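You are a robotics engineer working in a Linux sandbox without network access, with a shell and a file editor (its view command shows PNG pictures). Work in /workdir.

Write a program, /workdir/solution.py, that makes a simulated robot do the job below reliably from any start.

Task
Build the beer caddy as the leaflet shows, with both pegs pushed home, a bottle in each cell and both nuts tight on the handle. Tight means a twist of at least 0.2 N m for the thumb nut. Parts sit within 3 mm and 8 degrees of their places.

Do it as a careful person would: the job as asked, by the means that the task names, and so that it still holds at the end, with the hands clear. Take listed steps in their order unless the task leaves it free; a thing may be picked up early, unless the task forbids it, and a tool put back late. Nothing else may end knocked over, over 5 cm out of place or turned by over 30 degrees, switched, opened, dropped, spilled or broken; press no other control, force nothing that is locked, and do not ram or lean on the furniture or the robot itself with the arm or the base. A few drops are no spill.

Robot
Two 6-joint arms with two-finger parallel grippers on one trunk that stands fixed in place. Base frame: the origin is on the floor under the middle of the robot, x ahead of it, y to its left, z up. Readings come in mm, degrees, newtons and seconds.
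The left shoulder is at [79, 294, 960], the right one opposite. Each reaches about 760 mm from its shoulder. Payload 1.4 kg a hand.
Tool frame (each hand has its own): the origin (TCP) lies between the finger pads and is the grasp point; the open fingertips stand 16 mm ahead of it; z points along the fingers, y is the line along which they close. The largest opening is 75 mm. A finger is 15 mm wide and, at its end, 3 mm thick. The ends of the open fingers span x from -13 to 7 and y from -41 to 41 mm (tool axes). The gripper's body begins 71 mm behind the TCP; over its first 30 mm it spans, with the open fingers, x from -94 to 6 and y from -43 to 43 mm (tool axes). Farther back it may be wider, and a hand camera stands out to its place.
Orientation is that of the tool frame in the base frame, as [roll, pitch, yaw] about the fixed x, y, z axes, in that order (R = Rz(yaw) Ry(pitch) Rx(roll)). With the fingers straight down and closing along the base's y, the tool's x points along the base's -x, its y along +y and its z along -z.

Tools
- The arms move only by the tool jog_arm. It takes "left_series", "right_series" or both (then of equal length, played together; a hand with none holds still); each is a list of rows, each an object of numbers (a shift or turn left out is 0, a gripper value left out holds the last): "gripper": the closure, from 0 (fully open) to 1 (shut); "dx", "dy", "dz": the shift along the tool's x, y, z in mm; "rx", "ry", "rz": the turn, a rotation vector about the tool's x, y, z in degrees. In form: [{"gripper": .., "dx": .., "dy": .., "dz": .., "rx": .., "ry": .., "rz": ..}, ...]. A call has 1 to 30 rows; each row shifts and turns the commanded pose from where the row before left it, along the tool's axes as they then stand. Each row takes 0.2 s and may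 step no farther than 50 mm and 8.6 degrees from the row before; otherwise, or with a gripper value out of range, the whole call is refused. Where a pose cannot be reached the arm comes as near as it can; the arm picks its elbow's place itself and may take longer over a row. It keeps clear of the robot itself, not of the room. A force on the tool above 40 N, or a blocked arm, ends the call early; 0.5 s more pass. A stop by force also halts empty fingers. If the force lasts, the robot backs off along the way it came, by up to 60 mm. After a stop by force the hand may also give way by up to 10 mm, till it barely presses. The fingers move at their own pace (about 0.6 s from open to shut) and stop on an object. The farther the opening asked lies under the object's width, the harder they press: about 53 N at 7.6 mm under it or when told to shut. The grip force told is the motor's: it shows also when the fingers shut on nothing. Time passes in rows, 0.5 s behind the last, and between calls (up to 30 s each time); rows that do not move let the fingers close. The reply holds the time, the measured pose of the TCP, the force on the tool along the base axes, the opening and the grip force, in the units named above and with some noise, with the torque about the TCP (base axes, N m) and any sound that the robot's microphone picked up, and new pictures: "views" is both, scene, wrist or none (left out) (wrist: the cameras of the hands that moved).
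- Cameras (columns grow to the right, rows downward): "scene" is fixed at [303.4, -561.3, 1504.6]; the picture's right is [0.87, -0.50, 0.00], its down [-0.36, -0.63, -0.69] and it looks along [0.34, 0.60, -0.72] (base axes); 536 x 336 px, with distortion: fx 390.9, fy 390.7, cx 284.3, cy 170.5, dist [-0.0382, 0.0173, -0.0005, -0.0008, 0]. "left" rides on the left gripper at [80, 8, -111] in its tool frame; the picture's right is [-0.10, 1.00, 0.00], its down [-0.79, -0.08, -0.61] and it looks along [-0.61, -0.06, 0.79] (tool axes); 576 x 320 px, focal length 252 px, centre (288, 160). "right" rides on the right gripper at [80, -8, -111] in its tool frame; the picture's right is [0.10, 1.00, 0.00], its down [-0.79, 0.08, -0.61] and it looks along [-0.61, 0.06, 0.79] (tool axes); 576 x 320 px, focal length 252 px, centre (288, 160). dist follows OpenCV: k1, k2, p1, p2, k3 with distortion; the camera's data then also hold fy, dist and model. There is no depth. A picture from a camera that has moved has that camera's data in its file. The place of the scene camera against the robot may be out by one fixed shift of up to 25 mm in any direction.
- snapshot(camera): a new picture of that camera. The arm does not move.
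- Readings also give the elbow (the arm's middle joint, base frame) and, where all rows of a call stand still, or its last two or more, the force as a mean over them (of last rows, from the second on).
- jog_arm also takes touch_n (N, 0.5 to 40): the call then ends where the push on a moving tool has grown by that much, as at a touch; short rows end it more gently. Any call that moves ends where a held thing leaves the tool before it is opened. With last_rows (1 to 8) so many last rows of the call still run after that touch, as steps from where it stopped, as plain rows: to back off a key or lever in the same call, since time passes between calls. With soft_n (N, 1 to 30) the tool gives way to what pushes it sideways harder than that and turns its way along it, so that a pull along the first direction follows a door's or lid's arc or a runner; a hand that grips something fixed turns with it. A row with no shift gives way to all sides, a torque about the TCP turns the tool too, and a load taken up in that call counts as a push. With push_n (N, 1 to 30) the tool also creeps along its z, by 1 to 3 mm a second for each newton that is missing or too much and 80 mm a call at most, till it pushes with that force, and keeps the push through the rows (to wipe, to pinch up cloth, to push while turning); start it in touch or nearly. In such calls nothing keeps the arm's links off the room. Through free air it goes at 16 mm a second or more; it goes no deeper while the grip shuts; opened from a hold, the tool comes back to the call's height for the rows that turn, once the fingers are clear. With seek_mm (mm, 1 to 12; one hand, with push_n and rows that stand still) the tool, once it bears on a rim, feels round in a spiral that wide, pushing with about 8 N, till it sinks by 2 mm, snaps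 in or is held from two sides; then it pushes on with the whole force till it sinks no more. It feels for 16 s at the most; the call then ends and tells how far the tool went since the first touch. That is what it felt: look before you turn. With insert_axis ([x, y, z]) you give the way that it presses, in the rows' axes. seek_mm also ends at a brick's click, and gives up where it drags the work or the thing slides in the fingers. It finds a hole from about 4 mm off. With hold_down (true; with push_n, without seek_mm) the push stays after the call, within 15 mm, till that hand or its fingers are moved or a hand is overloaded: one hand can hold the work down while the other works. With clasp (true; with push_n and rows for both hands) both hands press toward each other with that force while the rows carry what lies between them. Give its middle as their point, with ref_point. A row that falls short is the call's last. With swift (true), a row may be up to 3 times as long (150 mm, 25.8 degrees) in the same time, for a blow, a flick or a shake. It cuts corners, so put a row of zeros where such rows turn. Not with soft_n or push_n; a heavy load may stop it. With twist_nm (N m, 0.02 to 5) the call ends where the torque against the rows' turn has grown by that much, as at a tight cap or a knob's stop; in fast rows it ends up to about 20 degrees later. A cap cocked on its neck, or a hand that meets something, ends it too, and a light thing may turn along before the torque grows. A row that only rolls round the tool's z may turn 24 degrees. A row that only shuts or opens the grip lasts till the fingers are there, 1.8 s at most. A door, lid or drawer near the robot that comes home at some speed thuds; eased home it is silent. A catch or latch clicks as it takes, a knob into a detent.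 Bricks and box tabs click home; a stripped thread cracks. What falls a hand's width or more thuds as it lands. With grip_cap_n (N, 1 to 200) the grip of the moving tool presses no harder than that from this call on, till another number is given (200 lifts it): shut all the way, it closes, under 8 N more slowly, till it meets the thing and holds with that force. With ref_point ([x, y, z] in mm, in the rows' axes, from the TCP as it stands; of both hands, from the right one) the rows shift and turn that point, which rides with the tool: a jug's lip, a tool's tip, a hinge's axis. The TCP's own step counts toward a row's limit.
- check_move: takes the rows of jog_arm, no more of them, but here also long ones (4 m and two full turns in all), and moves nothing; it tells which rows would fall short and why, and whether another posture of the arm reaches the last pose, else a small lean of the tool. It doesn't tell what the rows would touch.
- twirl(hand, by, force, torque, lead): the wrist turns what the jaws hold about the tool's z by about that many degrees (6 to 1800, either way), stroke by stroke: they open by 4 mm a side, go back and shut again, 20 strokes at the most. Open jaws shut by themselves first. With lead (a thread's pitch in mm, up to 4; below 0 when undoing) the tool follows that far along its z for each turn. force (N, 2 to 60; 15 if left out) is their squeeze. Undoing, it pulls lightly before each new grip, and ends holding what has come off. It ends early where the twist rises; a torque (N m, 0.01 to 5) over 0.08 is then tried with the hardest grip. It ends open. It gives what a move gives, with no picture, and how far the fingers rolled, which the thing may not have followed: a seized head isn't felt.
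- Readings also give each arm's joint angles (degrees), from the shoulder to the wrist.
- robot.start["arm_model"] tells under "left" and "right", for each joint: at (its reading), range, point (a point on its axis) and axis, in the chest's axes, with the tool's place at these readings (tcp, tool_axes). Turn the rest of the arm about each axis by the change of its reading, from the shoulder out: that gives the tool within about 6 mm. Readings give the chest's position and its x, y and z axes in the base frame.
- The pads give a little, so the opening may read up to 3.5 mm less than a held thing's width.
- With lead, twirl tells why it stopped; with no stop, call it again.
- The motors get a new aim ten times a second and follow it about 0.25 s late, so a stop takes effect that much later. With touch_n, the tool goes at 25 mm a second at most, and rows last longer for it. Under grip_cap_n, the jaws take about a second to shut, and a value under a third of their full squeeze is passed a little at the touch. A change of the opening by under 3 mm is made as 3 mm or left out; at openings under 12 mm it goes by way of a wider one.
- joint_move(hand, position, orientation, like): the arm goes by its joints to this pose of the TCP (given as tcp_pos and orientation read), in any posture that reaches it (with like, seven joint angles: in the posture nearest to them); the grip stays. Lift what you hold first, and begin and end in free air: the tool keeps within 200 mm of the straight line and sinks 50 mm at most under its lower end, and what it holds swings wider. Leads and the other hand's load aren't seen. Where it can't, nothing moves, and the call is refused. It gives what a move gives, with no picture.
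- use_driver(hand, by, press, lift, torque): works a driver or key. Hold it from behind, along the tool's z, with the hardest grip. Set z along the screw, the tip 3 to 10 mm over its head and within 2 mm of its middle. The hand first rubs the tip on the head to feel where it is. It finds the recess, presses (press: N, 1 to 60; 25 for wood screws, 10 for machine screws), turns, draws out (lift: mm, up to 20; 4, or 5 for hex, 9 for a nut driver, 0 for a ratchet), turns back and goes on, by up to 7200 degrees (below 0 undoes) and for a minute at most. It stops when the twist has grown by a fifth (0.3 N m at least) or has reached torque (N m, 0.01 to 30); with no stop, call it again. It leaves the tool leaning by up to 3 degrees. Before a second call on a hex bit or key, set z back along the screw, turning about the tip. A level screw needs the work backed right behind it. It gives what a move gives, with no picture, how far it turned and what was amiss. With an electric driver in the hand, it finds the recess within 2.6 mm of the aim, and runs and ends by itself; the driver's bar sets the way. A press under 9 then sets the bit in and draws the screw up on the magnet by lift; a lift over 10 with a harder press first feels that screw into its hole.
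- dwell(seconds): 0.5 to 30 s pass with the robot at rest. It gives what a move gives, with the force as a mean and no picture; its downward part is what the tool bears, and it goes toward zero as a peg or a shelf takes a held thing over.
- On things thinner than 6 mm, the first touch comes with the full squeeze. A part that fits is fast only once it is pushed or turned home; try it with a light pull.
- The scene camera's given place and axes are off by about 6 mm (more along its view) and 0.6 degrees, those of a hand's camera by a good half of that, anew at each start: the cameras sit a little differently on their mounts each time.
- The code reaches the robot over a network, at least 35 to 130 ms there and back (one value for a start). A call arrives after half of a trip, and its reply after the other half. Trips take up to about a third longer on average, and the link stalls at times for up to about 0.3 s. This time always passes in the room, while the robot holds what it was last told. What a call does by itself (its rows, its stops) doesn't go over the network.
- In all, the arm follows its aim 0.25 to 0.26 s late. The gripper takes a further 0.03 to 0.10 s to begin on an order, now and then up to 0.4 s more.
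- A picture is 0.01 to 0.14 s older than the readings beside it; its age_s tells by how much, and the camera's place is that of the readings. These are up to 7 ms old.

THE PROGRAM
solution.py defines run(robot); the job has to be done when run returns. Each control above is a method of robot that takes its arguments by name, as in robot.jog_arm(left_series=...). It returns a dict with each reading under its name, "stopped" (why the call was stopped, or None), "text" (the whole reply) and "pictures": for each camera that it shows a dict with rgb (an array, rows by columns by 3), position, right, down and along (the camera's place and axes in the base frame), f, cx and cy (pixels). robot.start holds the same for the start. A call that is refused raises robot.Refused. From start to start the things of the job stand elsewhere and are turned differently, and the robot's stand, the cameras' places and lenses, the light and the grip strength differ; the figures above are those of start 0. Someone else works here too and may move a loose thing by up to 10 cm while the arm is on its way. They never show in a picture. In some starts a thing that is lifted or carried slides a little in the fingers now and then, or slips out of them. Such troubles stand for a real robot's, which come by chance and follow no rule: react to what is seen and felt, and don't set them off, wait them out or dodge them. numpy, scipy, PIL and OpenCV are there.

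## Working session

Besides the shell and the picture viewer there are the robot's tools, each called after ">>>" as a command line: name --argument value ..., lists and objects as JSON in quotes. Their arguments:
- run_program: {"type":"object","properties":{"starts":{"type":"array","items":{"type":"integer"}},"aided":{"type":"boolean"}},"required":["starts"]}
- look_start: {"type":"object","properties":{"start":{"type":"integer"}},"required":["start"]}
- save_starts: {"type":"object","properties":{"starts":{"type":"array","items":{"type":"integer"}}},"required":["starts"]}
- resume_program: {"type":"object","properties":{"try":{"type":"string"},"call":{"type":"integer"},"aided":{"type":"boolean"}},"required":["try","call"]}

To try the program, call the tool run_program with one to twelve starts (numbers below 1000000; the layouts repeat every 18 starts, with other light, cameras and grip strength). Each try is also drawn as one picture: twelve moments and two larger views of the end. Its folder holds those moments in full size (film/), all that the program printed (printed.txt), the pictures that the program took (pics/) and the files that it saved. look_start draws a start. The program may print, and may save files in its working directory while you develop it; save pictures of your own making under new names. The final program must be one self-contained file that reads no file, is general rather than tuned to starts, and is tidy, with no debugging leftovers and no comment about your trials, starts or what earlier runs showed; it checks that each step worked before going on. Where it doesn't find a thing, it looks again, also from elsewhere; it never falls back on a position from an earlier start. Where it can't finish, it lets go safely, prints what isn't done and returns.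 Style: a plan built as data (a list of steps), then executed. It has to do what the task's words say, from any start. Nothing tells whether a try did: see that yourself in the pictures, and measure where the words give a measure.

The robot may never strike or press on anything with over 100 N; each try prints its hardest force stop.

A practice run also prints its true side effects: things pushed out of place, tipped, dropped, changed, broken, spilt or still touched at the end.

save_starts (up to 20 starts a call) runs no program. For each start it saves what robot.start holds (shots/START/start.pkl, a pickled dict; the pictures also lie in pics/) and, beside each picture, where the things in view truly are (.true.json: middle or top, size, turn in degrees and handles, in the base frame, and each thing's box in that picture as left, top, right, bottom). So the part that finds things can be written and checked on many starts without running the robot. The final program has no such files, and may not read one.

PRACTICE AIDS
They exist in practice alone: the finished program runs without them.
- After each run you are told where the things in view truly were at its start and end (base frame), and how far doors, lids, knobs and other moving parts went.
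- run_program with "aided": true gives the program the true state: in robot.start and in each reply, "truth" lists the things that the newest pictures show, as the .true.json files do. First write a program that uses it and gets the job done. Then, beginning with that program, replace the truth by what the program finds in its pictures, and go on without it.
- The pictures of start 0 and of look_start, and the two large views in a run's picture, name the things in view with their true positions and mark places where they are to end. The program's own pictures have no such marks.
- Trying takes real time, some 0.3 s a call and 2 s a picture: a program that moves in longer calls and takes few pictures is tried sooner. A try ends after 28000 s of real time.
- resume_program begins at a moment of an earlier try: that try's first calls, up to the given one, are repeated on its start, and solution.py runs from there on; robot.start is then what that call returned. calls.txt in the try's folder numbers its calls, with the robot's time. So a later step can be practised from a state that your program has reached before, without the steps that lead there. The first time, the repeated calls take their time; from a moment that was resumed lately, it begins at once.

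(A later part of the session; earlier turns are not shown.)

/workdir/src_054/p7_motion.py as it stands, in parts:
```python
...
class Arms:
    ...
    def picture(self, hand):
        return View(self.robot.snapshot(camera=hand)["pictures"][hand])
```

>>> run_program --starts '[83,84,85,86,87,88,89,90,91,92,93,94]'

```text
start 83: the program ran to its end; ended at 2168 s after 1374 calls; force stops 0; side effects: none; picture: runs/056_start83/film.png
truly, at the start (base frame, mm): caddy floor middle [602.0, -29.0, 752.0], turned -108.0 degrees; end board middle [595.0, 322.0, 862.0], turned -90.0 degrees; locking peg middle [350.0, -71.0, 749.0], turned -84.0 degrees; side slat middle [360.0, 270.0, 780.0], turned -90.0 degrees; end board middle [595.0, 258.0, 862.0], turned 90.0 degrees; locking peg middle [410.0, -203.0, 749.0], turned -109.0 degrees; side slat middle [412.0, 270.0, 780.0], turned -90.0 degrees; notched divider middle [415.0, -255.0, 780.0], turned 0.0 degrees; forked divider middle [464.0, 270.0, 776.0], turned -90.0 degrees; handle bar middle [457.0, 146.0, 748.0], turned 175.0 degrees; stubby bottle middle [621.0, -197.0, 824.0], turned 109.0 degrees; stubby bottle middle [795.0, -269.0, 824.0], turned -3.0 degrees; stubby bottle middle [369.0, 20.0, 824.0], turned 155.0 degrees; stubby bottle middle [586.0, -294.0, 824.0], turned 169.0 degrees; thumb nut middle [355.0, -185.0, 747.0], turned 44.0 degrees; thumb nut middle [458.0, 25.0, 747.0], turned -24.0 degrees
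truly, at the end (base frame, mm): caddy floor middle [382.0, 57.0, 752.0], turned -59.0 degrees; end board middle [348.0, 113.0, 862.0], turned -59.0 degrees; locking peg middle [339.0, 130.0, 754.0], turned 25.0 degrees; side slat middle [437.0, 90.0, 800.0], turned -59.0 degrees; end board middle [416.0, 1.0, 862.0], turned 121.0 degrees; locking peg middle [426.0, -15.0, 754.0], turned 122.0 degrees; side slat middle [327.0, 24.0, 800.0], turned -59.0 degrees; handle bar middle [383.0, 58.0, 957.0], turned 121.0 degrees; stubby bottle middle [394.0, 99.0, 848.0], turned -168.0 degrees; stubby bottle middle [339.0, 68.0, 848.0], turned 84.0 degrees; stubby bottle middle [425.0, 48.0, 848.0], turned 138.0 degrees; stubby bottle middle [370.0, 13.0, 848.0], turned 153.0 degrees; thumb nut middle [416.0, 1.0, 972.0], turned -92.0 degrees; thumb nut middle [348.0, 113.0, 972.0], turned -56.0 degrees; white hose middle [385.0, -446.0, 744.0]; red hose middle [490.0, -446.0, 744.0]
push a peg home: stopped in row 7 (left hand): the held thing left the tool
put a bottle into a cell: stopped in row 8 (right hand): the held thing left the tool
set a nut on its stud: stopped in row 6 (left hand): the held thing left the tool

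start 84: the program ran to its end; ended at 2418 s after 1397 calls; force stops 0; side effects: none; picture: runs/056_start84/film.png
truly, at the start (base frame, mm): caddy floor middle [576.0, 173.0, 752.0], turned 92.0 degrees; end board middle [545.0, 422.0, 862.0], turned -90.0 degrees; locking peg middle [455.0, 37.0, 749.0], turned -77.0 degrees; side slat middle [310.0, 370.0, 780.0], turned -90.0 degrees; end board middle [545.0, 358.0, 862.0], turned 90.0 degrees; locking peg middle [368.0, -100.0, 749.0], turned -121.0 degrees; side slat middle [362.0, 370.0, 780.0], turned -90.0 degrees; notched divider middle [365.0, -155.0, 780.0], turned 0.0 degrees; forked divider middle [414.0, 370.0, 776.0], turned -90.0 degrees; handle bar middle [296.0, 200.0, 748.0], turned -114.0 degrees; stubby bottle middle [406.0, 175.0, 824.0], turned 148.0 degrees; stubby bottle middle [560.0, -175.0, 824.0], turned 98.0 degrees; stubby bottle middle [384.0, -205.0, 824.0], turned 106.0 degrees; stubby bottle middle [537.0, -47.0, 824.0], turned -121.0 degrees; thumb nut middle [316.0, 2.0, 747.0], turned 7.0 degrees; thumb nut middle [406.0, 85.0, 747.0], turned 21.0 degrees
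truly, at the end (base frame, mm): caddy floor middle [355.0, 54.0, 752.0], turned 118.0 degrees; end board middle [324.0, 112.0, 862.0], turned -62.0 degrees; locking peg middle [315.0, 129.0, 754.0], turned 148.0 degrees; side slat middle [411.0, 84.0, 800.0], turned 118.0 degrees; end board middle [386.0, -4.0, 863.0], turned 118.0 degrees; locking peg middle [394.0, -20.0, 754.0], turned 163.0 degrees; side slat middle [298.0, 24.0, 800.0], turned 118.0 degrees; handle bar middle [355.0, 55.0, 957.0], turned -62.0 degrees; stubby bottle middle [398.0, 44.0, 848.0], turned 100.0 degrees; stubby bottle middle [341.0, 13.0, 848.0], turned 108.0 degrees; stubby bottle middle [310.0, 66.0, 848.0], turned 141.0 degrees; stubby bottle middle [367.0, 98.0, 848.0], turned -126.0 degrees; thumb nut middle [386.0, -4.0, 972.0], turned -35.0 degrees; thumb nut middle [324.0, 112.0, 972.0], turned -60.0 degrees; white hose middle [335.0, -346.0, 744.0]; hose plug middle [307.0, -477.0, 748.0], turned 3.0 degrees
push a peg home: the right arm has no free way
push a peg home: the right arm has no free way

start 85: the program ran to its end; ended at 1928 s after 1232 calls; force stops 0; side effects: none; picture: runs/056_start85/film.png
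truly, at the start (base frame, mm): caddy floor middle [561.0, 32.0, 752.0], turned 11.0 degrees; end board middle [545.0, 272.0, 862.0], turned -90.0 degrees; locking peg middle [348.0, -112.0, 749.0], turned -89.0 degrees; side slat middle [310.0, 220.0, 780.0], turned -90.0 degrees; end board middle [545.0, 208.0, 862.0], turned 90.0 degrees; locking peg middle [427.0, -180.0, 749.0], turned -75.0 degrees; side slat middle [362.0, 220.0, 780.0], turned -90.0 degrees; notched divider middle [365.0, -305.0, 780.0], turned 0.0 degrees; forked divider middle [414.0, 220.0, 776.0], turned -90.0 degrees; handle bar middle [353.0, 62.0, 748.0], turned -8.0 degrees; stubby bottle middle [605.0, -178.0, 824.0], turned 133.0 degrees; stubby bottle middle [719.0, -300.0, 824.0], turned 3.0 degrees; stubby bottle middle [518.0, -236.0, 824.0], turned -6.0 degrees; stubby bottle middle [400.0, -36.0, 824.0], turned -170.0 degrees; thumb nut middle [353.0, -353.0, 747.0], turned 119.0 degrees; thumb nut middle [479.0, -168.0, 747.0], turned -154.0 degrees
truly, at the end (base frame, mm): caddy floor middle [358.0, -56.0, 752.0], turned -65.0 degrees; end board middle [330.0, 4.0, 862.0], turned -65.0 degrees; locking peg middle [322.0, 22.0, 754.0], turned -164.0 degrees; side slat middle [416.0, -29.0, 800.0], turned -65.0 degrees; end board middle [385.0, -116.0, 862.0], turned 115.0 degrees; locking peg middle [393.0, -133.0, 754.0], turned -163.0 degrees; side slat middle [299.0, -83.0, 800.0], turned -65.0 degrees; notched divider middle [358.0, -56.0, 792.0], turned 25.0 degrees; forked divider middle [358.0, -56.0, 796.0], turned -61.0 degrees; handle bar middle [357.0, -55.0, 957.0], turned -66.0 degrees; stubby bottle middle [341.0, -98.0, 848.0], turned 98.0 degrees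; stubby bottle middle [315.0, -41.0, 848.0], turned 60.0 degrees; stubby bottle middle [375.0, -14.0, 848.0], turned 62.0 degrees; stubby bottle middle [400.0, -70.0, 848.0], turned 175.0 degrees; thumb nut middle [330.0, 4.0, 972.0], turned -167.0 degrees; thumb nut middle [385.0, -116.0, 972.0], turned -151.0 degrees

start 86: the program ran to its end; ended at 1910 s after 1231 calls; force stops 0; side effects: none; picture: runs/056_start86/film.png
truly, at the start (base frame, mm): caddy floor middle [536.0, 63.0, 752.0], turned -110.0 degrees; end board middle [545.0, 322.0, 862.0], turned -90.0 degrees; locking peg middle [476.0, -199.0, 749.0], turned -106.0 degrees; side slat middle [310.0, 270.0, 780.0], turned -90.0 degrees; end board middle [545.0, 258.0, 862.0], turned 90.0 degrees; locking peg middle [380.0, -136.0, 749.0], turned -92.0 degrees; side slat middle [362.0, 270.0, 780.0], turned -90.0 degrees; notched divider middle [365.0, -255.0, 780.0], turned 0.0 degrees; forked divider middle [414.0, 270.0, 776.0], turned -90.0 degrees; handle bar middle [343.0, 32.0, 748.0], turned 98.0 degrees; stubby bottle middle [586.0, -159.0, 824.0], turned -157.0 degrees; stubby bottle middle [298.0, -171.0, 824.0], turned 51.0 degrees; stubby bottle middle [426.0, -311.0, 824.0], turned -85.0 degrees; stubby bottle middle [685.0, -241.0, 824.0], turned -65.0 degrees; thumb nut middle [547.0, -281.0, 747.0], turned -154.0 degrees; thumb nut middle [502.0, -297.0, 747.0], turned 173.0 degrees
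truly, at the end (base frame, mm): caddy floor middle [386.0, -2.0, 752.0], turned -59.0 degrees; end board middle [352.0, 54.0, 862.0], turned -59.0 degrees; locking peg middle [342.0, 70.0, 754.0], turned 114.0 degrees; side slat middle [441.0, 31.0, 800.0], turned -59.0 degrees; end board middle [421.0, -58.0, 862.0], turned 121.0 degrees; locking peg middle [430.0, -74.0, 754.0], turned 104.0 degrees; side slat middle [331.0, -35.0, 800.0], turned -58.0 degrees; handle bar middle [385.0, -1.0, 957.0], turned 122.0 degrees; stubby bottle middle [373.0, -44.0, 848.0], turned -172.0 degrees; stubby bottle middle [430.0, -13.0, 848.0], turned 52.0 degrees; stubby bottle middle [396.0, 42.0, 848.0], turned 6.0 degrees; stubby bottle middle [342.0, 7.0, 848.0], turned -27.0 degrees; thumb nut middle [352.0, 54.0, 972.0], turned -65.0 degrees; thumb nut middle [421.0, -58.0, 972.0], turned 161.0 degrees; white hose middle [335.0, -446.0, 744.0]; red hose middle [440.0, -446.0, 744.0]
slide the floor to where each arm gets at one end: the floor has been moved

start 87: the program ran to its end; ended at 2368 s after 1386 calls; force stops 0; side effects: none; picture: runs/056_start87/film.png
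truly, at the start (base frame, mm): caddy floor middle [526.0, -38.0, 752.0], turned -92.0 degrees; end board middle [545.0, 272.0, 862.0], turned -90.0 degrees; locking peg middle [403.0, -199.0, 749.0], turned -89.0 degrees; side slat middle [310.0, 220.0, 780.0], turned -90.0 degrees; end board middle [545.0, 208.0, 862.0], turned 90.0 degrees; locking peg middle [362.0, -220.0, 749.0], turned -81.0 degrees; side slat middle [362.0, 220.0, 780.0], turned -90.0 degrees; notched divider middle [365.0, -305.0, 780.0], turned 0.0 degrees; forked divider middle [414.0, 220.0, 776.0], turned -90.0 degrees; handle bar middle [391.0, 111.0, 748.0], turned -1.0 degrees; stubby bottle middle [605.0, 125.0, 824.0], turned -128.0 degrees; stubby bottle middle [582.0, -271.0, 824.0], turned 179.0 degrees; stubby bottle middle [483.0, -191.0, 824.0], turned 144.0 degrees; stubby bottle middle [365.0, -92.0, 824.0], turned -117.0 degrees; thumb nut middle [446.0, -265.0, 747.0], turned -107.0 degrees; thumb nut middle [283.0, -58.0, 747.0], turned 129.0 degrees
truly, at the end (base frame, mm): caddy floor middle [358.0, -14.0, 752.0], turned -69.0 degrees; end board middle [335.0, 47.0, 862.0], turned -69.0 degrees; locking peg middle [389.0, -93.0, 754.0], turned -137.0 degrees; side slat middle [418.0, 9.0, 800.0], turned -69.0 degrees; end board middle [382.0, -75.0, 862.0], turned 111.0 degrees; locking peg middle [328.0, 65.0, 754.0], turned -71.0 degrees; side slat middle [298.0, -37.0, 800.0], turned -69.0 degrees; notched divider middle [358.0, -14.0, 792.0], turned 21.0 degrees; handle bar middle [358.0, -14.0, 957.0], turned -70.0 degrees; stubby bottle middle [400.0, -30.0, 848.0], turned 177.0 degrees; stubby bottle middle [317.0, 3.0, 848.0], turned -125.0 degrees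; stubby bottle middle [378.0, 26.0, 848.0], turned -140.0 degrees; stubby bottle middle [339.0, -53.0, 848.0], turned -99.0 degrees; thumb nut middle [335.0, 47.0, 972.0], turned -100.0 degrees; thumb nut middle [382.0, -75.0, 972.0], turned 87.0 degrees; white hose middle [335.0, -496.0, 744.0]
push a peg home: the peg is not where it was
make sure that a peg is still home: the peg sits badly

start 88: the program ran to its end; ended at 2401 s after 1438 calls; force stops 0; side effects: none; picture: runs/056_start88/film.png
truly, at the start (base frame, mm): caddy floor middle [549.0, 153.0, 752.0], turned 180.0 degrees; end board middle [545.0, 422.0, 862.0], turned -90.0 degrees; locking peg middle [465.0, -37.0, 749.0], turned -99.0 degrees; side slat middle [310.0, 370.0, 780.0], turned -90.0 degrees; end board middle [545.0, 358.0, 862.0], turned 90.0 degrees; locking peg middle [405.0, -68.0, 749.0], turned -60.0 degrees; side slat middle [362.0, 370.0, 780.0], turned -90.0 degrees; notched divider middle [365.0, -155.0, 780.0], turned 0.0 degrees; forked divider middle [414.0, 370.0, 776.0], turned -90.0 degrees; handle bar middle [379.0, 122.0, 748.0], turned -100.0 degrees; stubby bottle middle [627.0, -47.0, 824.0], turned -105.0 degrees; stubby bottle middle [565.0, -146.0, 824.0], turned -156.0 degrees; stubby bottle middle [535.0, -47.0, 824.0], turned -77.0 degrees; stubby bottle middle [736.0, -180.0, 824.0], turned 10.0 degrees; thumb nut middle [394.0, 258.0, 747.0], turned -55.0 degrees; thumb nut middle [319.0, -22.0, 747.0], turned -18.0 degrees
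truly, at the end (base frame, mm): caddy floor middle [362.0, 89.0, 752.0], turned -62.0 degrees; end board middle [330.0, 146.0, 863.0], turned -62.0 degrees; locking peg middle [322.0, 163.0, 754.0], turned 124.0 degrees; side slat middle [418.0, 119.0, 800.0], turned 118.0 degrees; end board middle [393.0, 31.0, 863.0], turned 118.0 degrees; locking peg middle [402.0, 14.0, 754.0], turned -145.0 degrees; side slat middle [305.0, 58.0, 800.0], turned 118.0 degrees; notched divider middle [362.0, 89.0, 792.0], turned 29.0 degrees; forked divider middle [362.0, 89.0, 796.0], turned 116.0 degrees; handle bar middle [362.0, 89.0, 957.0], turned -62.0 degrees; stubby bottle middle [349.0, 46.0, 848.0], turned -77.0 degrees; stubby bottle middle [375.0, 132.0, 848.0], turned -77.0 degrees; stubby bottle middle [403.0, 77.0, 848.0], turned -93.0 degrees; stubby bottle middle [319.0, 103.0, 848.0], turned 55.0 degrees; thumb nut middle [393.0, 31.0, 972.0], turned 106.0 degrees; thumb nut middle [331.0, 146.0, 972.0], turned -51.0 degrees
push a peg home: stopped in row 26 (right hand): the held thing left the tool
push a peg home: the peg is not where it was
push a peg home: stopped in row 8 (right hand): the held thing left the tool
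make sure that a peg is still home: there is no place for the caddy that the arms can reach

start 89: the program ran to its end; ended at 1991 s after 1261 calls; force stops 0; side effects: none; picture: runs/056_start89/film.png
truly, at the start (base frame, mm): caddy floor middle [488.0, 101.0, 752.0], turned -43.0 degrees; end board middle [545.0, 372.0, 862.0], turned -90.0 degrees; locking peg middle [402.0, -82.0, 749.0], turned -93.0 degrees; side slat middle [310.0, 320.0, 780.0], turned -90.0 degrees; end board middle [545.0, 308.0, 862.0], turned 90.0 degrees; locking peg middle [347.0, -80.0, 749.0], turned -90.0 degrees; side slat middle [362.0, 320.0, 780.0], turned -90.0 degrees; notched divider middle [365.0, -205.0, 780.0], turned 0.0 degrees; forked divider middle [414.0, 320.0, 776.0], turned -90.0 degrees; handle bar middle [325.0, 56.0, 748.0], turned 87.0 degrees; stubby bottle middle [625.0, -79.0, 824.0], turned -37.0 degrees; stubby bottle middle [599.0, -182.0, 824.0], turned -94.0 degrees; stubby bottle middle [488.0, -91.0, 824.0], turned -71.0 degrees; stubby bottle middle [476.0, -231.0, 824.0], turned -99.0 degrees; thumb nut middle [434.0, -165.0, 747.0], turned 113.0 degrees; thumb nut middle [282.0, -162.0, 747.0], turned 82.0 degrees
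truly, at the end (base frame, mm): caddy floor middle [388.0, 6.0, 752.0], turned -58.0 degrees; end board middle [354.0, 62.0, 862.0], turned -58.0 degrees; locking peg middle [343.0, 78.0, 754.0], turned 39.0 degrees; side slat middle [334.0, -28.0, 800.0], turned 122.0 degrees; end board middle [423.0, -50.0, 862.0], turned 122.0 degrees; locking peg middle [433.0, -65.0, 754.0], turned 140.0 degrees; side slat middle [443.0, 40.0, 800.0], turned 122.0 degrees; notched divider middle [388.0, 6.0, 792.0], turned 32.0 degrees; forked divider middle [388.0, 6.0, 796.0], turned 124.0 degrees; handle bar middle [388.0, 6.0, 957.0], turned 122.0 degrees; stubby bottle middle [346.0, 15.0, 848.0], turned 42.0 degrees; stubby bottle middle [399.0, 49.0, 848.0], turned -19.0 degrees; stubby bottle middle [431.0, -4.0, 848.0], turned -86.0 degrees; stubby bottle middle [378.0, -35.0, 848.0], turned -68.0 degrees; thumb nut middle [423.0, -50.0, 972.0], turned 61.0 degrees; thumb nut middle [354.0, 61.0, 972.0], turned 75.0 degrees

start 90: the program ran to its end; ended at 1963 s after 1277 calls; force stops 0; side effects: none; picture: runs/056_start90/film.png
truly, at the start (base frame, mm): caddy floor middle [545.0, 105.0, 752.0], turned -95.0 degrees; end board middle [595.0, 372.0, 862.0], turned -90.0 degrees; locking peg middle [488.0, -77.0, 749.0], turned -64.0 degrees; side slat middle [360.0, 320.0, 780.0], turned -90.0 degrees; end board middle [595.0, 308.0, 862.0], turned 90.0 degrees; locking peg middle [337.0, -39.0, 749.0], turned -96.0 degrees; side slat middle [412.0, 320.0, 780.0], turned -90.0 degrees; notched divider middle [415.0, -205.0, 780.0], turned 0.0 degrees; forked divider middle [464.0, 320.0, 776.0], turned -90.0 degrees; handle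 bar middle [408.0, 45.0, 748.0], turned -93.0 degrees; stubby bottle middle [608.0, -130.0, 824.0], turned -159.0 degrees; stubby bottle middle [684.0, 173.0, 824.0], turned 79.0 degrees; stubby bottle middle [772.0, -205.0, 824.0], turned -4.0 degrees; stubby bottle middle [610.0, -219.0, 824.0], turned -113.0 degrees; thumb nut middle [649.0, -59.0, 747.0], turned 141.0 degrees; thumb nut middle [367.0, -151.0, 747.0], turned -162.0 degrees
truly, at the end (base frame, mm): caddy floor middle [394.0, 73.0, 752.0], turned -54.0 degrees; end board middle [356.0, 127.0, 863.0], turned -55.0 degrees; locking peg middle [444.0, 3.0, 754.0], turned -136.0 degrees; side slat middle [342.0, 36.0, 800.0], turned 126.0 degrees; end board middle [433.0, 20.0, 862.0], turned 125.0 degrees; locking peg middle [345.0, 142.0, 754.0], turned -105.0 degrees; side slat middle [447.0, 111.0, 800.0], turned 126.0 degrees; notched divider middle [394.0, 74.0, 792.0], turned 36.0 degrees; handle bar middle [394.0, 74.0, 957.0], turned -54.0 degrees; stubby bottle middle [402.0, 119.0, 848.0], turned -113.0 degrees; stubby bottle middle [437.0, 68.0, 848.0], turned 9.0 degrees; stubby bottle middle [348.0, 79.0, 848.0], turned 43.0 degrees; stubby bottle middle [387.0, 28.0, 848.0], turned -126.0 degrees; thumb nut middle [356.0, 127.0, 972.0], turned 138.0 degrees; thumb nut middle [433.0, 20.0, 972.0], turned 157.0 degrees; white hose middle [385.0, -396.0, 744.0]
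set a nut on its stud: stopped in row 7 (right hand): the held thing left the tool

start 91: the program ran to its end; ended at 2505 s after 1482 calls; force stops 2, the hardest at 50 N; side effects: cd floor on the floor; cd end0 on the floor; cd peg0 on the floor; cd side0 on the floor; cd end1 on the floor; cd side1 on the floor; picture: runs/056_start91/film.png
truly, at the start (base frame, mm): caddy floor middle [647.0, 84.0, 752.0], turned -75.0 degrees; end board middle [645.0, 372.0, 862.0], turned -90.0 degrees; locking peg middle [511.0, -90.0, 749.0], turned -111.0 degrees; side slat middle [410.0, 320.0, 780.0], turned -90.0 degrees; end board middle [645.0, 308.0, 862.0], turned 90.0 degrees; locking peg middle [449.0, 14.0, 749.0], turned -89.0 degrees; side slat middle [462.0, 320.0, 780.0], turned -90.0 degrees; notched divider middle [465.0, -205.0, 780.0], turned 0.0 degrees; forked divider middle [514.0, 320.0, 776.0], turned -90.0 degrees; handle bar middle [501.0, 106.0, 748.0], turned -89.0 degrees; stubby bottle middle [689.0, -102.0, 824.0], turned -46.0 degrees; stubby bottle middle [594.0, -101.0, 824.0], turned 37.0 degrees; stubby bottle middle [405.0, -110.0, 824.0], turned 89.0 degrees; stubby bottle middle [600.0, -209.0, 824.0], turned -105.0 degrees; thumb nut middle [447.0, 204.0, 747.0], turned -86.0 degrees; thumb nut middle [371.0, 63.0, 747.0], turned -31.0 degrees
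truly, at the end (base frame, mm): caddy floor middle [368.0, 193.0, 80.0], turned 63.0 degrees; locking peg middle [636.0, 40.0, 9.0], turned -137.0 degrees; side slat middle [321.0, -101.0, 36.0], turned -59.0 degrees; end board middle [297.0, 304.0, 78.0], turned -117.0 degrees; locking peg middle [253.0, 328.0, 1013.0], turned 157.0 degrees; forked divider middle [303.0, 226.0, 59.0], turned -118.0 degrees; stubby bottle middle [575.0, -177.0, 27.0], turned 44.0 degrees; stubby bottle middle [410.0, 182.0, 24.0], turned -18.0 degrees; white hose middle [435.0, -396.0, 744.0]; hose plug middle [407.0, -527.0, 748.0], turned 3.0 degrees; red hose middle [540.0, -396.0, 744.0]; hose plug middle [463.0, -527.0, 748.0], turned 3.0 degrees; hose plug middle [512.0, -527.0, 748.0], turned 2.0 degrees
make sure that a peg is still home: stopped in row 1 (left hand): the force on the tool passed its limit at 40 N (the readings are from after the stop)
make sure that a peg is still home: stopped in row 2 (left hand): the force on the tool passed its limit at 50 N (the readings are from after the stop)
make sure that a peg is still home: the caddy is not where it was
make sure that a peg is still home: the caddy is not where it was
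make sure that a peg is still home: the caddy is not where it was
make sure that a peg is still home: the caddy is not where it was
make sure that a peg is still home: the caddy is not where it was
make sure that a peg is still home: the caddy is not where it was
make sure that a peg is still home: the caddy is not where it was
make sure that a peg is still home: the caddy is not where it was
make sure that a peg is still home: the caddy is not where it was
make sure that a peg is still home: the caddy is not where it was
Not done: make sure that a peg is still home

start 92: the program ran to its end; ended at 2266 s after 1363 calls; force stops 0; side effects: none; picture: runs/056_start92/film.png
truly, at the start (base frame, mm): caddy floor middle [535.0, 9.0, 752.0], turned -177.0 degrees; end board middle [595.0, 272.0, 862.0], turned -90.0 degrees; locking peg middle [474.0, -229.0, 749.0], turned -107.0 degrees; side slat middle [360.0, 220.0, 780.0], turned -90.0 degrees; end board middle [595.0, 208.0, 862.0], turned 90.0 degrees; locking peg middle [403.0, -201.0, 749.0], turned -63.0 degrees; side slat middle [412.0, 220.0, 780.0], turned -90.0 degrees; notched divider middle [415.0, -305.0, 780.0], turned 0.0 degrees; forked divider middle [464.0, 220.0, 776.0], turned -90.0 degrees; handle bar middle [402.0, -116.0, 748.0], turned 179.0 degrees; stubby bottle middle [649.0, -204.0, 824.0], turned -34.0 degrees; stubby bottle middle [634.0, -344.0, 824.0], turned -158.0 degrees; stubby bottle middle [549.0, -174.0, 824.0], turned -92.0 degrees; stubby bottle middle [549.0, -336.0, 824.0], turned 92.0 degrees; thumb nut middle [539.0, -239.0, 747.0], turned 119.0 degrees; thumb nut middle [368.0, 23.0, 747.0], turned -7.0 degrees
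truly, at the end (base frame, mm): caddy floor middle [394.0, -17.0, 752.0], turned 127.0 degrees; end board middle [355.0, 36.0, 862.0], turned -53.0 degrees; locking peg middle [344.0, 50.0, 754.0], turned 57.0 degrees; side slat middle [446.0, 21.0, 800.0], turned -53.0 degrees; end board middle [434.0, -70.0, 862.0], turned 127.0 degrees; locking peg middle [445.0, -85.0, 754.0], turned 55.0 degrees; side slat middle [343.0, -56.0, 800.0], turned -53.0 degrees; notched divider middle [394.0, -18.0, 792.0], turned 37.0 degrees; handle bar middle [394.0, -17.0, 957.0], turned 127.0 degrees; stubby bottle middle [401.0, 26.0, 848.0], turned 51.0 degrees; stubby bottle middle [389.0, -62.0, 848.0], turned -176.0 degrees; stubby bottle middle [351.0, -10.0, 848.0], turned -49.0 degrees; stubby bottle middle [439.0, -24.0, 848.0], turned 113.0 degrees; thumb nut middle [355.0, 36.0, 972.0], turned 141.0 degrees; thumb nut middle [434.0, -70.0, 972.0], turned 47.0 degrees; white hose middle [385.0, -496.0, 744.0]
push a peg home: the nut is not where it was
push a peg home: stopped in row 4 (right hand): the held thing left the tool

start 93: the program ran to its end; ended at 2130 s after 1282 calls; force stops 0; side effects: none; picture: runs/056_start93/film.png
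truly, at the start (base frame, mm): caddy floor middle [495.0, 50.0, 752.0], turned -156.0 degrees; end board middle [545.0, 322.0, 862.0], turned -90.0 degrees; locking peg middle [430.0, -194.0, 749.0], turned -113.0 degrees; side slat middle [310.0, 270.0, 780.0], turned -90.0 degrees; end board middle [545.0, 258.0, 862.0], turned 90.0 degrees; locking peg middle [408.0, -114.0, 749.0], turned -86.0 degrees; side slat middle [362.0, 270.0, 780.0], turned -90.0 degrees; notched divider middle [365.0, -255.0, 780.0], turned 0.0 degrees; forked divider middle [414.0, 270.0, 776.0], turned -90.0 degrees; handle bar middle [337.0, 79.0, 748.0], turned -88.0 degrees; stubby bottle middle [607.0, -161.0, 824.0], turned 74.0 degrees; stubby bottle middle [580.0, -282.0, 824.0], turned 100.0 degrees; stubby bottle middle [516.0, -113.0, 824.0], turned -138.0 degrees; stubby bottle middle [499.0, -202.0, 824.0], turned 94.0 degrees; thumb nut middle [315.0, -149.0, 747.0], turned 165.0 degrees; thumb nut middle [317.0, -312.0, 747.0], turned 44.0 degrees
truly, at the end (base frame, mm): caddy floor middle [375.0, 5.0, 752.0], turned -58.0 degrees; end board middle [341.0, 61.0, 862.0], turned -58.0 degrees; locking peg middle [420.0, -66.0, 754.0], turned -79.0 degrees; side slat middle [430.0, 39.0, 800.0], turned -58.0 degrees; end board middle [410.0, -50.0, 862.0], turned 122.0 degrees; locking peg middle [331.0, 77.0, 754.0], turned -71.0 degrees; side slat middle [320.0, -29.0, 800.0], turned -58.0 degrees; notched divider middle [375.0, 5.0, 792.0], turned 32.0 degrees; handle bar middle [375.0, 6.0, 957.0], turned -58.0 degrees; stubby bottle middle [385.0, 48.0, 848.0], turned 148.0 degrees; stubby bottle middle [329.0, 15.0, 848.0], turned 164.0 degrees; stubby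 bottle middle [418.0, -3.0, 848.0], turned 176.0 degrees; stubby bottle middle [363.0, -39.0, 848.0], turned 66.0 degrees; thumb nut middle [410.0, -50.0, 972.0], turned 92.0 degrees; thumb nut middle [341.0, 61.0, 972.0], turned 106.0 degrees; white hose middle [335.0, -446.0, 744.0]
slide the caddy close before the robot: stopped in row 30 (left hand): the held thing left the tool

start 94: the program ran to its end; ended at 1992 s after 1288 calls; force stops 0; side effects: none; picture: runs/056_start94/film.png
truly, at the start (base frame, mm): caddy floor middle [449.0, 117.0, 752.0], turned -98.0 degrees; end board middle [545.0, 372.0, 862.0], turned -90.0 degrees; locking peg middle [299.0, 26.0, 749.0], turned -123.0 degrees; side slat middle [310.0, 320.0, 780.0], turned -90.0 degrees; end board middle [545.0, 308.0, 862.0], turned 90.0 degrees; locking peg middle [309.0, -75.0, 749.0], turned -93.0 degrees; side slat middle [362.0, 320.0, 780.0], turned -90.0 degrees; notched divider middle [365.0, -205.0, 780.0], turned 0.0 degrees; forked divider middle [414.0, 320.0, 776.0], turned -90.0 degrees; handle bar middle [271.0, -219.0, 748.0], turned -89.0 degrees; stubby bottle middle [621.0, 115.0, 824.0], turned 10.0 degrees; stubby bottle middle [621.0, -67.0, 824.0], turned -50.0 degrees; stubby bottle middle [515.0, -244.0, 824.0], turned 151.0 degrees; stubby bottle middle [502.0, -56.0, 824.0], turned 178.0 degrees; thumb nut middle [440.0, -155.0, 747.0], turned 151.0 degrees; thumb nut middle [420.0, -19.0, 747.0], turned -131.0 degrees
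truly, at the end (base frame, mm): caddy floor middle [369.0, 45.0, 752.0], turned -61.0 degrees; end board middle [337.0, 103.0, 862.0], turned -61.0 degrees; locking peg middle [329.0, 119.0, 754.0], turned 111.0 degrees; side slat middle [312.0, 15.0, 800.0], turned 119.0 degrees; end board middle [400.0, -12.0, 862.0], turned 119.0 degrees; locking peg middle [409.0, -29.0, 754.0], turned 40.0 degrees; side slat middle [425.0, 76.0, 800.0], turned 118.0 degrees; handle bar middle [368.0, 45.0, 957.0], turned -61.0 degrees; stubby bottle middle [355.0, 3.0, 848.0], turned -6.0 degrees; stubby bottle middle [326.0, 56.0, 848.0], turned -5.0 degrees; stubby bottle middle [414.0, 33.0, 848.0], turned 146.0 degrees; stubby bottle middle [383.0, 87.0, 848.0], turned -124.0 degrees; thumb nut middle [400.0, -12.0, 972.0], turned 121.0 degrees; thumb nut middle [337.0, 103.0, 972.0], turned 109.0 degrees; white hose middle [335.0, -396.0, 744.0]; red hose middle [440.0, -396.0, 744.0]
set a nut on its stud: the nut is not where it was
make sure that a peg is still home: the peg sits badly
make sure that a peg is still home: the peg sits badly
```

View /workdir/runs/056_start91/film.png

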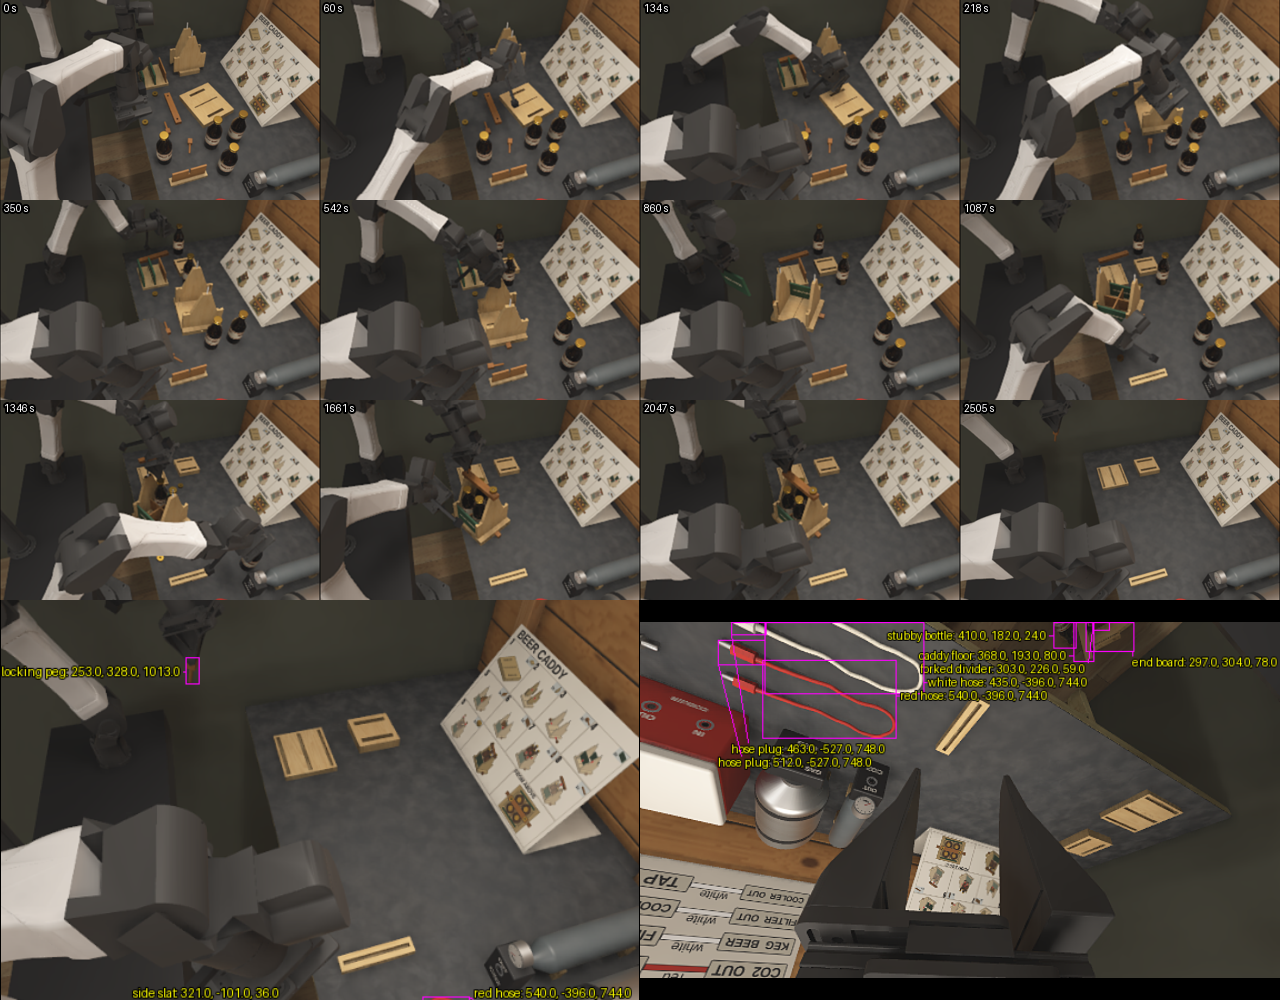

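```bash
cd /workdir && tail -135 runs/056_start91/calls.txt | tr '\n' ';' | sed 's/jog_arm/J/g;s/snapshot/S/g;s/ s / /g'; python - <<'EOF'
import json,glob,cv2,numpy as np
def key(f): return int(f.split('/')[-1].split('_')[0])
b=sorted(glob.glob('runs/056_start91/pics/*t.png'),key=key)
print(); print([(key(f),f[-8:-4][0]) for f in b[-90:]])
EOF
sed -n '/    def line(/,/    def travel/p' src/p7_motion.py; sed -n '/    def withdraw/,$p' src/p7_motion.py;  sed -n '/    def send/,/    def line(/p' src/p7_motion.py
```

```text
1348 2278.5 J;1349 2279.9 J;1350 2281.2 J;1351 2285.4 J;1352 2285.5 S;1353 2286.7 J;1354 2287.7 J;1355 2288.9 J;1356 2290.0 J;1357 2291.0 J;1358 2292.0 J;1359 2293.5 J;1360 2294.9 J;1361 2296.3 J;1362 2297.8 J;1363 2299.2 J;1364 2300.4 J;1365 2304.6 J;1366 2304.7 S;1367 2305.9 J;1368 2307.1 J;1369 2308.2 J;1370 2309.2 J;1371 2310.3 J;1372 2311.7 J;1373 2313.1 J;1374 2314.5 J;1375 2316.0 J;1376 2317.4 J;1377 2318.7 J;1378 2320.3 J;1379 2320.5 S;1380 2320.8 S;1381 2324.7 J;1382 2324.9 S;1383 2329.2 J;1384 2329.3 S;1385 2331.3 J;1386 2332.5 J;1387 2332.6 S;1388 2334.7 J;1389 2335.8 J;1390 2337.0 J;1391 2338.1 J;1392 2339.1 J;1393 2340.3 J;1394 2342.0 J;1395 2342.1 S;1396 2342.3 S;1397 2342.6 S;1398 2342.8 S;1399 2355.0 J;1400 2355.8 J;1401 2355.9 S;1402 2363.8 J;1403 2363.9 S;1404 2364.2 S;1405 2364.4 S;1406 2374.8 J;1407 2377.2 J;1408 2377.3 S;1409 2386.4 J;1410 2387.6 J;1411 2387.7 S;1412 2391.5 J;1413 2391.7 S;1414 2395.2 J;1415 2395.3 S;1416 2401.3 J;1417 2401.4 S;1418 2403.2 J;1419 2403.3 S;1420 2405.7 J;1421 2407.0 J;1422 2408.2 J;1423 2409.2 J;1424 2410.0 joint_move;1425 2410.8 joint_move;1426 2412.7 J;1427 2412.8 S;1428 2413.3 S;1429 2423.4 J;1430 2423.5 S;1431 2424.1 S;1432 2429.0 S;1433 2438.3 J;1434 2439.2 J;1435 2440.0 joint_move;1436 2440.8 joint_move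;1437 2441.0 S;1438 2441.9 S;1439 2442.8 S;1440 2443.7 S;1441 2447.8 J;1442 2447.9 S;1443 2455.6 J;1444 2455.7 S;1445 2464.8 J;1446 2467.6 J;1447 2467.8 S;1448 2468.3 S;1449 2473.3 J;1450 2473.4 S;1451 2474.3 S;1452 2478.8 J;1453 2479.0 S;1454 2479.8 S;1455 2480.6 S;1456 2481.5 S;1457 2482.2 S;1458 2483.2 S;1459 2484.2 S;1460 2485.1 S;1461 2486.0 S;1462 2486.9 S;1463 2487.8 S;1464 2488.6 S;1465 2489.5 S;1466 2490.3 S;1467 2491.2 S;1468 2492.1 S;1469 2493.0 S;1470 2493.9 S;1471 2494.8 S;1472 2495.6 S;1473 2496.5 S;1474 2497.4 S;1475 2498.3 S;1476 2499.2 S;1477 2500.1 S;1478 2501.0 S;1479 2502.0 S;1480 2503.0 S;1481 2503.9 S;1482 2504.9 S;
[(1162, 'i'), (1176, 'i'), (1187, 'i'), (1198, 'i'), (1211, 'i'), (1218, 'l'), (1219, 'i'), (1221, 'i'), (1223, 'l'), (1225, 'l'), (1239, 'l'), (1254, 'l'), (1266, 'l'), (1278, 'l'), (1290, 'l'), (1302, 'l'), (1314, 'l'), (1327, 'l'), (1341, 'l'), (1353, 'l'), (1365, 'l'), (1379, 'l'), (1392, 'l'), (1404, 'l'), (1418, 'l'), (1432, 'l'), (1445, 'l'), (1446, 'i'), (1448, 'l'), (1450, 'i'), (1453, 'i'), (1461, 'l'), (1462, 'i'), (1463, 'l'), (1464, 'i'), (1467, 'l'), (1469, 'i'), (1470, 'l'), (1471, 'i'), (1474, 'l'), (1477, 'i'), (1479, 'l'), (1482, 'i'), (1484, 'l'), (1486, 'l'), (1494, 'l'), (1495, 'i'), (1497, 'i'), (1498, 'l'), (1499, 'i'), (1504, 'l'), (1505, 'i'), (1506, 'l'), (1507, 'i'), (1509, 'l'), (1511, 'i'), (1514, 'l'), (1515, 'l'), (1517, 'l'), (1518, 'i'), (1520, 'i'), (1521, 'l'), (1522, 'l'), (1523, 'i'), (1524, 'l'), (1525, 'l'), (1526, 'i'), (1527, 'l'), (1528, 'l'), (1529, 'i'), (1530, 'l'), (1531, 'l'), (1532, 'i'), (1533, 'l'), (1534, 'l'), (1535, 'i'), (1536, 'l'), (1537, 'l'), (1538, 'i'), (1539, 'l'), (1540, 'l'), (1541, 'i'), (1542, 'l'), (1543, 'l'), (1544, 'i'), (1545, 'l'), (1546, 'l'), (1547, 'i'), (1548, 'l'),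 (1549, 'i')]
    def line(self, hand, *tools, mm=10.0, opening=None, free=True):
        """Moves the tool in straight lines through these poses, by so many mm a row."""
        corners = (self.tool(hand),) + tools
        poses = [pose for start, end in zip(corners, tools) for pose in stretch(start, end, mm, 0.3 * mm)]
        self.follow(hand, [self.world.joints_to(hand, pose) for pose in poses], opening, free)

    def settle(self, hand, tool, within=1.2, tries=3):
        """Nudges the tool until it is so near to a pose."""
        for _ in range(tries):
            shift, turn = difference(self.tool(hand), tool)
            if norm(shift) < within and norm(turn) < 0.6 * within:
                return
            self.line(hand, tool, mm=3)

    def drag(self, hand, poses, in_hand):
        """Slides what the hand grips through some poses; friction makes it lag, so the hand goes on by that much."""
        aim = poses[-1]
        self.line(hand, *(pose @ inv(in_hand) for pose in poses), mm=9, free=False)
        for _ in range(2):
            lag = difference(self.tool(hand) @ in_hand, poses[-1])[0] * [1, 1, 0]
            aim = shifted(aim, np.clip(lag, -10, 10))
            if norm(lag) > 4 and joint_room(self.world.joints_to(hand, aim @ inv(in_hand))) > 0:
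                self.line(hand, aim @ inv(in_hand), mm=4, free=False)

    def travel(self, hand, joints, opening=None):
    def withdraw(self, hand):
        """Draws the hand straight out from among the things."""
        way = Room(self.world, hand).way_out(self.world.joints[hand])
        try:
            if way:
                self.follow(hand, way, free=False)
        except NoWay:  # the robot may refuse a short step that stays near its body, and allow a long one
            self.follow(hand, way[-1:], free=False)

    def grip(self, hand, opening, **options):
        """Opens or shuts the fingers where the hand stands; gives the opening that they have reached."""
        self.send({hand: [self.aim[hand]] * 2}, opening, **options)
        return self.world.opening[hand]

    def picture(self, hand):
        return View(self.robot.snapshot(camera=hand)["pictures"][hand])
    def send(self, aims, opening=None, **options):
        """Plays each hand's list of aims, and keeps track of where the commands have got to."""
        series = {hand: self.commands(hand, joints) for hand, joints in aims.items()}
        count = max(map(len, series.values()))
        extra = {} if opening is None else {"gripper": float(np.clip(1 - opening / 75, 0, 1))}
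        for first in range(0, count - 1, 30):
            part = {hand: (poses + poses[-1:] * count)[first:min(first + 31, count)] for hand, poses in series.items()}
            self.reply = self.robot.jog_arm(
                **{hand + "_series": [row(*step) | extra for step in zip(poses, poses[1:])] for hand, poses in part.items()},
                **options)
            self.world.read(self.reply)
            self.aim |= {hand: joints_for(hand, poses[-1]) for hand, poses in part.items()}
            short = re.search(r"\(row \d+: ([^;]*); short by", self.reply["text"])
            if (reason := self.reply["stopped"]) or short:
                self.restate_aims(part)
                raise Stopped(reason.split(";")[0]) if reason else NoWay(short[1])
            if any("leant" in key for key in self.reply):
                raise Stopped("an arm leant on something")

    def restate_aims(self, stopped):
        """Commands the aims outright, since a stop has replaced them by poses that are not known closely."""
        for hand in stopped:
            self.sag[hand] = SAG
            self.aim[hand] = self.steer(hand, [self.world.joints[hand]])[0][-1]
        for hand in HANDS:
            pose = tool_at(hand, self.aim[hand])
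            orientation = Rotation.from_matrix(pose[:3, :3]).as_euler("xyz", degrees=True)
            with contextlib.suppress(self.robot.Refused):
                self.reply = self.robot.joint_move(hand=hand, position=pose[:3, 3].tolist(), orientation=orientation.tolist(),
                                                   like=list(self.reply[hand + "_joint angles"]))
        self.world.read(self.reply)

    def steer(self, hand, way, pushes=None):
        """Aims that make the joints pass through the angles of a way in spite of load and friction.

        pushes: for each of them, a point in the tool's frame and the force (N) to be exerted there.
        Also gives the way in which each joint went last."""
        aims, now, ways, held = [], self.world.joints[hand], np.zeros(6), self.world.held(hand)
        for number, joints in enumerate(way):
            moving = np.abs(joints - now) > 0.05
            ways, now = np.where(moving, np.sign(joints - now), ways), np.where(moving, joints, now)
            tool, places, axes = chain(hand, joints)
            loads = [] if pushes is None else [pushes[number]]
            if held and self.world.opening[hand] > 2:
                loads.append((apply(held.pose, held.shape.corners.mean(0) * [1, 1, 0.8]), WEIGHTS[part_of(held.kind)] * UP))
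            load = sum(torques(places, axes, apply(tool, point), force) for point, force in loads)
            friction = FRICTION + BEARING * np.abs(own_weight(tool, places, axes) + load)
            aims.append(joints + self.sag[hand] + load / STIFFNESS + ways * friction)
        # An arm that rests far from its aim counts as blocked, so friction is left to bear part of a heavy load.
        eases = [joints + self.sag[hand] + load / STIFFNESS - share * np.sign(load) * friction for share in (0.3, 0.55, 0.8)]
        near = [aim for aim in aims[-1:] + eases if norm(difference(tool, tool_at(hand, aim))[0]) < 42] + eases[-1:]
        aims += near[:near[0] is not aims[-1]]
        return aims, ways

    def follow(self, hand, way, opening=None, free=True):
        """Leads the joints along a way; in free air, this also tells how they sag."""
        aims, ways = self.steer(hand, list(way) + [way[-1]])
        self.send({hand: aims}, opening)
        if free and way[-1][2] > 42:
            self.sag[hand] = self.sag[hand] + 0.3 * np.abs(ways) * np.clip(way[-1] - self.world.joints[hand], -0.6, 0.6)

    def line(self, hand, *tools, mm=10.0, opening=None, free=True):
```

```bash
cd /workdir; cmp solution.py final_056.py && echo same; python -m py_compile solution.py && echo compiles; wc -l solution.py; grep -n "open(\|truth\|pickle" solution.py | head; ls -d */ | head -30; ls -d */056* 2>/dev/null | head -30
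```

```text
same
compiles
2932 solution.py
__pycache__/
dev/
mk/
pics/
runs/
shots/
src/
src_034/
src_036/
src_039/
src_040/
src_051/
src_054/
src_e80/
start0/
v/
runs/056_start83
runs/056_start84
runs/056_start85
runs/056_start86
runs/056_start87
runs/056_start88
runs/056_start89
runs/056_start90
runs/056_start91
runs/056_start92
runs/056_start93
runs/056_start94
```

```bash
cd /workdir; ls runs/056_start91 runs/056_start91/film; ls runs/056_start91/pics | tail -80 | tr '\n' ' '; echo; tail -25 runs/056_start91/printed.txt; sed -n '1390,1440p' runs/056_start91/calls.txt | cut -c1-170; for s in 83 84 85 86 87 88 89 90 92 93 94; do echo "== $s"; tail -2 runs/056_start$s/printed.txt; done
```

```text
runs/056_start91:
calls.txt
film
film.png
pics
printed.txt
solution.py

runs/056_start91/film:
00_0s.png
01_60s.png
02_134s.png
03_218s.png
04_350s.png
05_542s.png
06_860s.png
07_1087s.png
08_1346s.png
09_1661s.png
10_2047s.png
11_2505s.png
871_left.json 871_left.png 872_right.json 872_right.png 874_left.json 874_left.png 876_left.json 876_left.png 882_left.json 882_left.png 884_right.json 884_right.png 887_left.json 887_left.png 889_right.json 889_right.png 891_right.json 891_right.png 893_right.json 893_right.png 902_right.json 902_right.png 906_left.json 906_left.png 907_right.json 907_right.png 909_left.json 909_left.png 911_right.json 911_right.png 913_right.json 913_right.png 917_right.json 917_right.png 922_right.json 922_right.png 924_left.json 924_left.png 926_left.json 926_left.png 928_left.json 928_left.png 935_left.json 935_left.png 939_left.json 939_left.png 940_right.json 940_right.png 942_right.json 942_right.png 945_left.json 945_left.png 947_left.json 947_left.png 951_left.json 951_left.png 954_left.json 954_left.png 956_right.json 956_right.png 958_right.json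 958_right.png 960_right.json 960_right.png 969_right.json 969_right.png 973_right.json 973_right.png 977_left.json 977_left.png 978_right.json 978_right.png 980_left.json 980_left.png 982_right.json 982_right.png 984_right.json 984_right.png 996_right.json 996_right.png 
make sure that a peg is still home: stopped in row 1 (left hand): the force on the tool passed its limit at 40 N (the readings are from after the stop)
make sure that a peg is still home: stopped in row 2 (left hand): the force on the tool passed its limit at 50 N (the readings are from after the stop)
make sure that a peg is still home: the caddy is not where it was
make sure that a peg is still home: the caddy is not where it was
make sure that a peg is still home: the caddy is not where it was
make sure that a peg is still home: the caddy is not where it was
make sure that a peg is still home: the caddy is not where it was
make sure that a peg is still home: the caddy is not where it was
make sure that a peg is still home: the caddy is not where it was
make sure that a peg is still home: the caddy is not where it was
make sure that a peg is still home: the caddy is not where it was
make sure that a peg is still home: the caddy is not where it was
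Not done: make sure that a peg is still home
1390 2337.0 s jog_arm
1391 2338.1 s jog_arm
1392 2339.1 s jog_arm
1393 2340.3 s jog_arm
1394 2342.0 s jog_arm
1395 2342.1 s snapshot
1396 2342.3 s snapshot
1397 2342.6 s snapshot
1398 2342.8 s snapshot
1399 2355.0 s jog_arm
1400 2355.8 s jog_arm
1401 2355.9 s snapshot
1402 2363.8 s jog_arm
1403 2363.9 s snapshot
1404 2364.2 s snapshot
1405 2364.4 s snapshot
1406 2374.8 s jog_arm
1407 2377.2 s jog_arm
1408 2377.3 s snapshot
1409 2386.4 s jog_arm
1410 2387.6 s jog_arm
1411 2387.7 s snapshot
1412 2391.5 s jog_arm
1413 2391.7 s snapshot
1414 2395.2 s jog_arm
1415 2395.3 s snapshot
1416 2401.3 s jog_arm
1417 2401.4 s snapshot
1418 2403.2 s jog_arm
1419 2403.3 s snapshot
1420 2405.7 s jog_arm
1421 2407.0 s jog_arm
1422 2408.2 s jog_arm
1423 2409.2 s jog_arm
1424 2410.0 s joint_move
1425 2410.8 s joint_move
1426 2412.7 s jog_arm
1427 2412.8 s snapshot
1428 2413.3 s snapshot
1429 2423.4 s jog_arm
1430 2423.5 s snapshot
1431 2424.1 s snapshot
1432 2429.0 s snapshot
1433 2438.3 s jog_arm
1434 2439.2 s jog_arm
1435 2440.0 s joint_move
1436 2440.8 s joint_move
1437 2441.0 s snapshot
1438 2441.9 s snapshot
1439 2442.8 s snapshot
1440 2443.7 s snapshot
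== 83
put a bottle into a cell: stopped in row 8 (right hand): the held thing left the tool
set a nut on its stud: stopped in row 6 (left hand): the held thing left the tool
== 84
push a peg home: the right arm has no free way
push a peg home: the right arm has no free way
== 85
== 86
slide the floor to where each arm gets at one end: the floor has been moved
== 87
push a peg home: the peg is not where it was
make sure that a peg is still home: the peg sits badly
== 88
push a peg home: stopped in row 8 (right hand): the held thing left the tool
make sure that a peg is still home: there is no place for the caddy that the arms can reach
== 89
== 90
set a nut on its stud: stopped in row 7 (right hand): the held thing left the tool
== 92
push a peg home: the nut is not where it was
push a peg home: stopped in row 4 (right hand): the held thing left the tool
== 93
slide the caddy close before the robot: stopped in row 30 (left hand): the held thing left the tool
== 94
make sure that a peg is still home: the peg sits badly
make sure that a peg is still home: the peg sits badly
```

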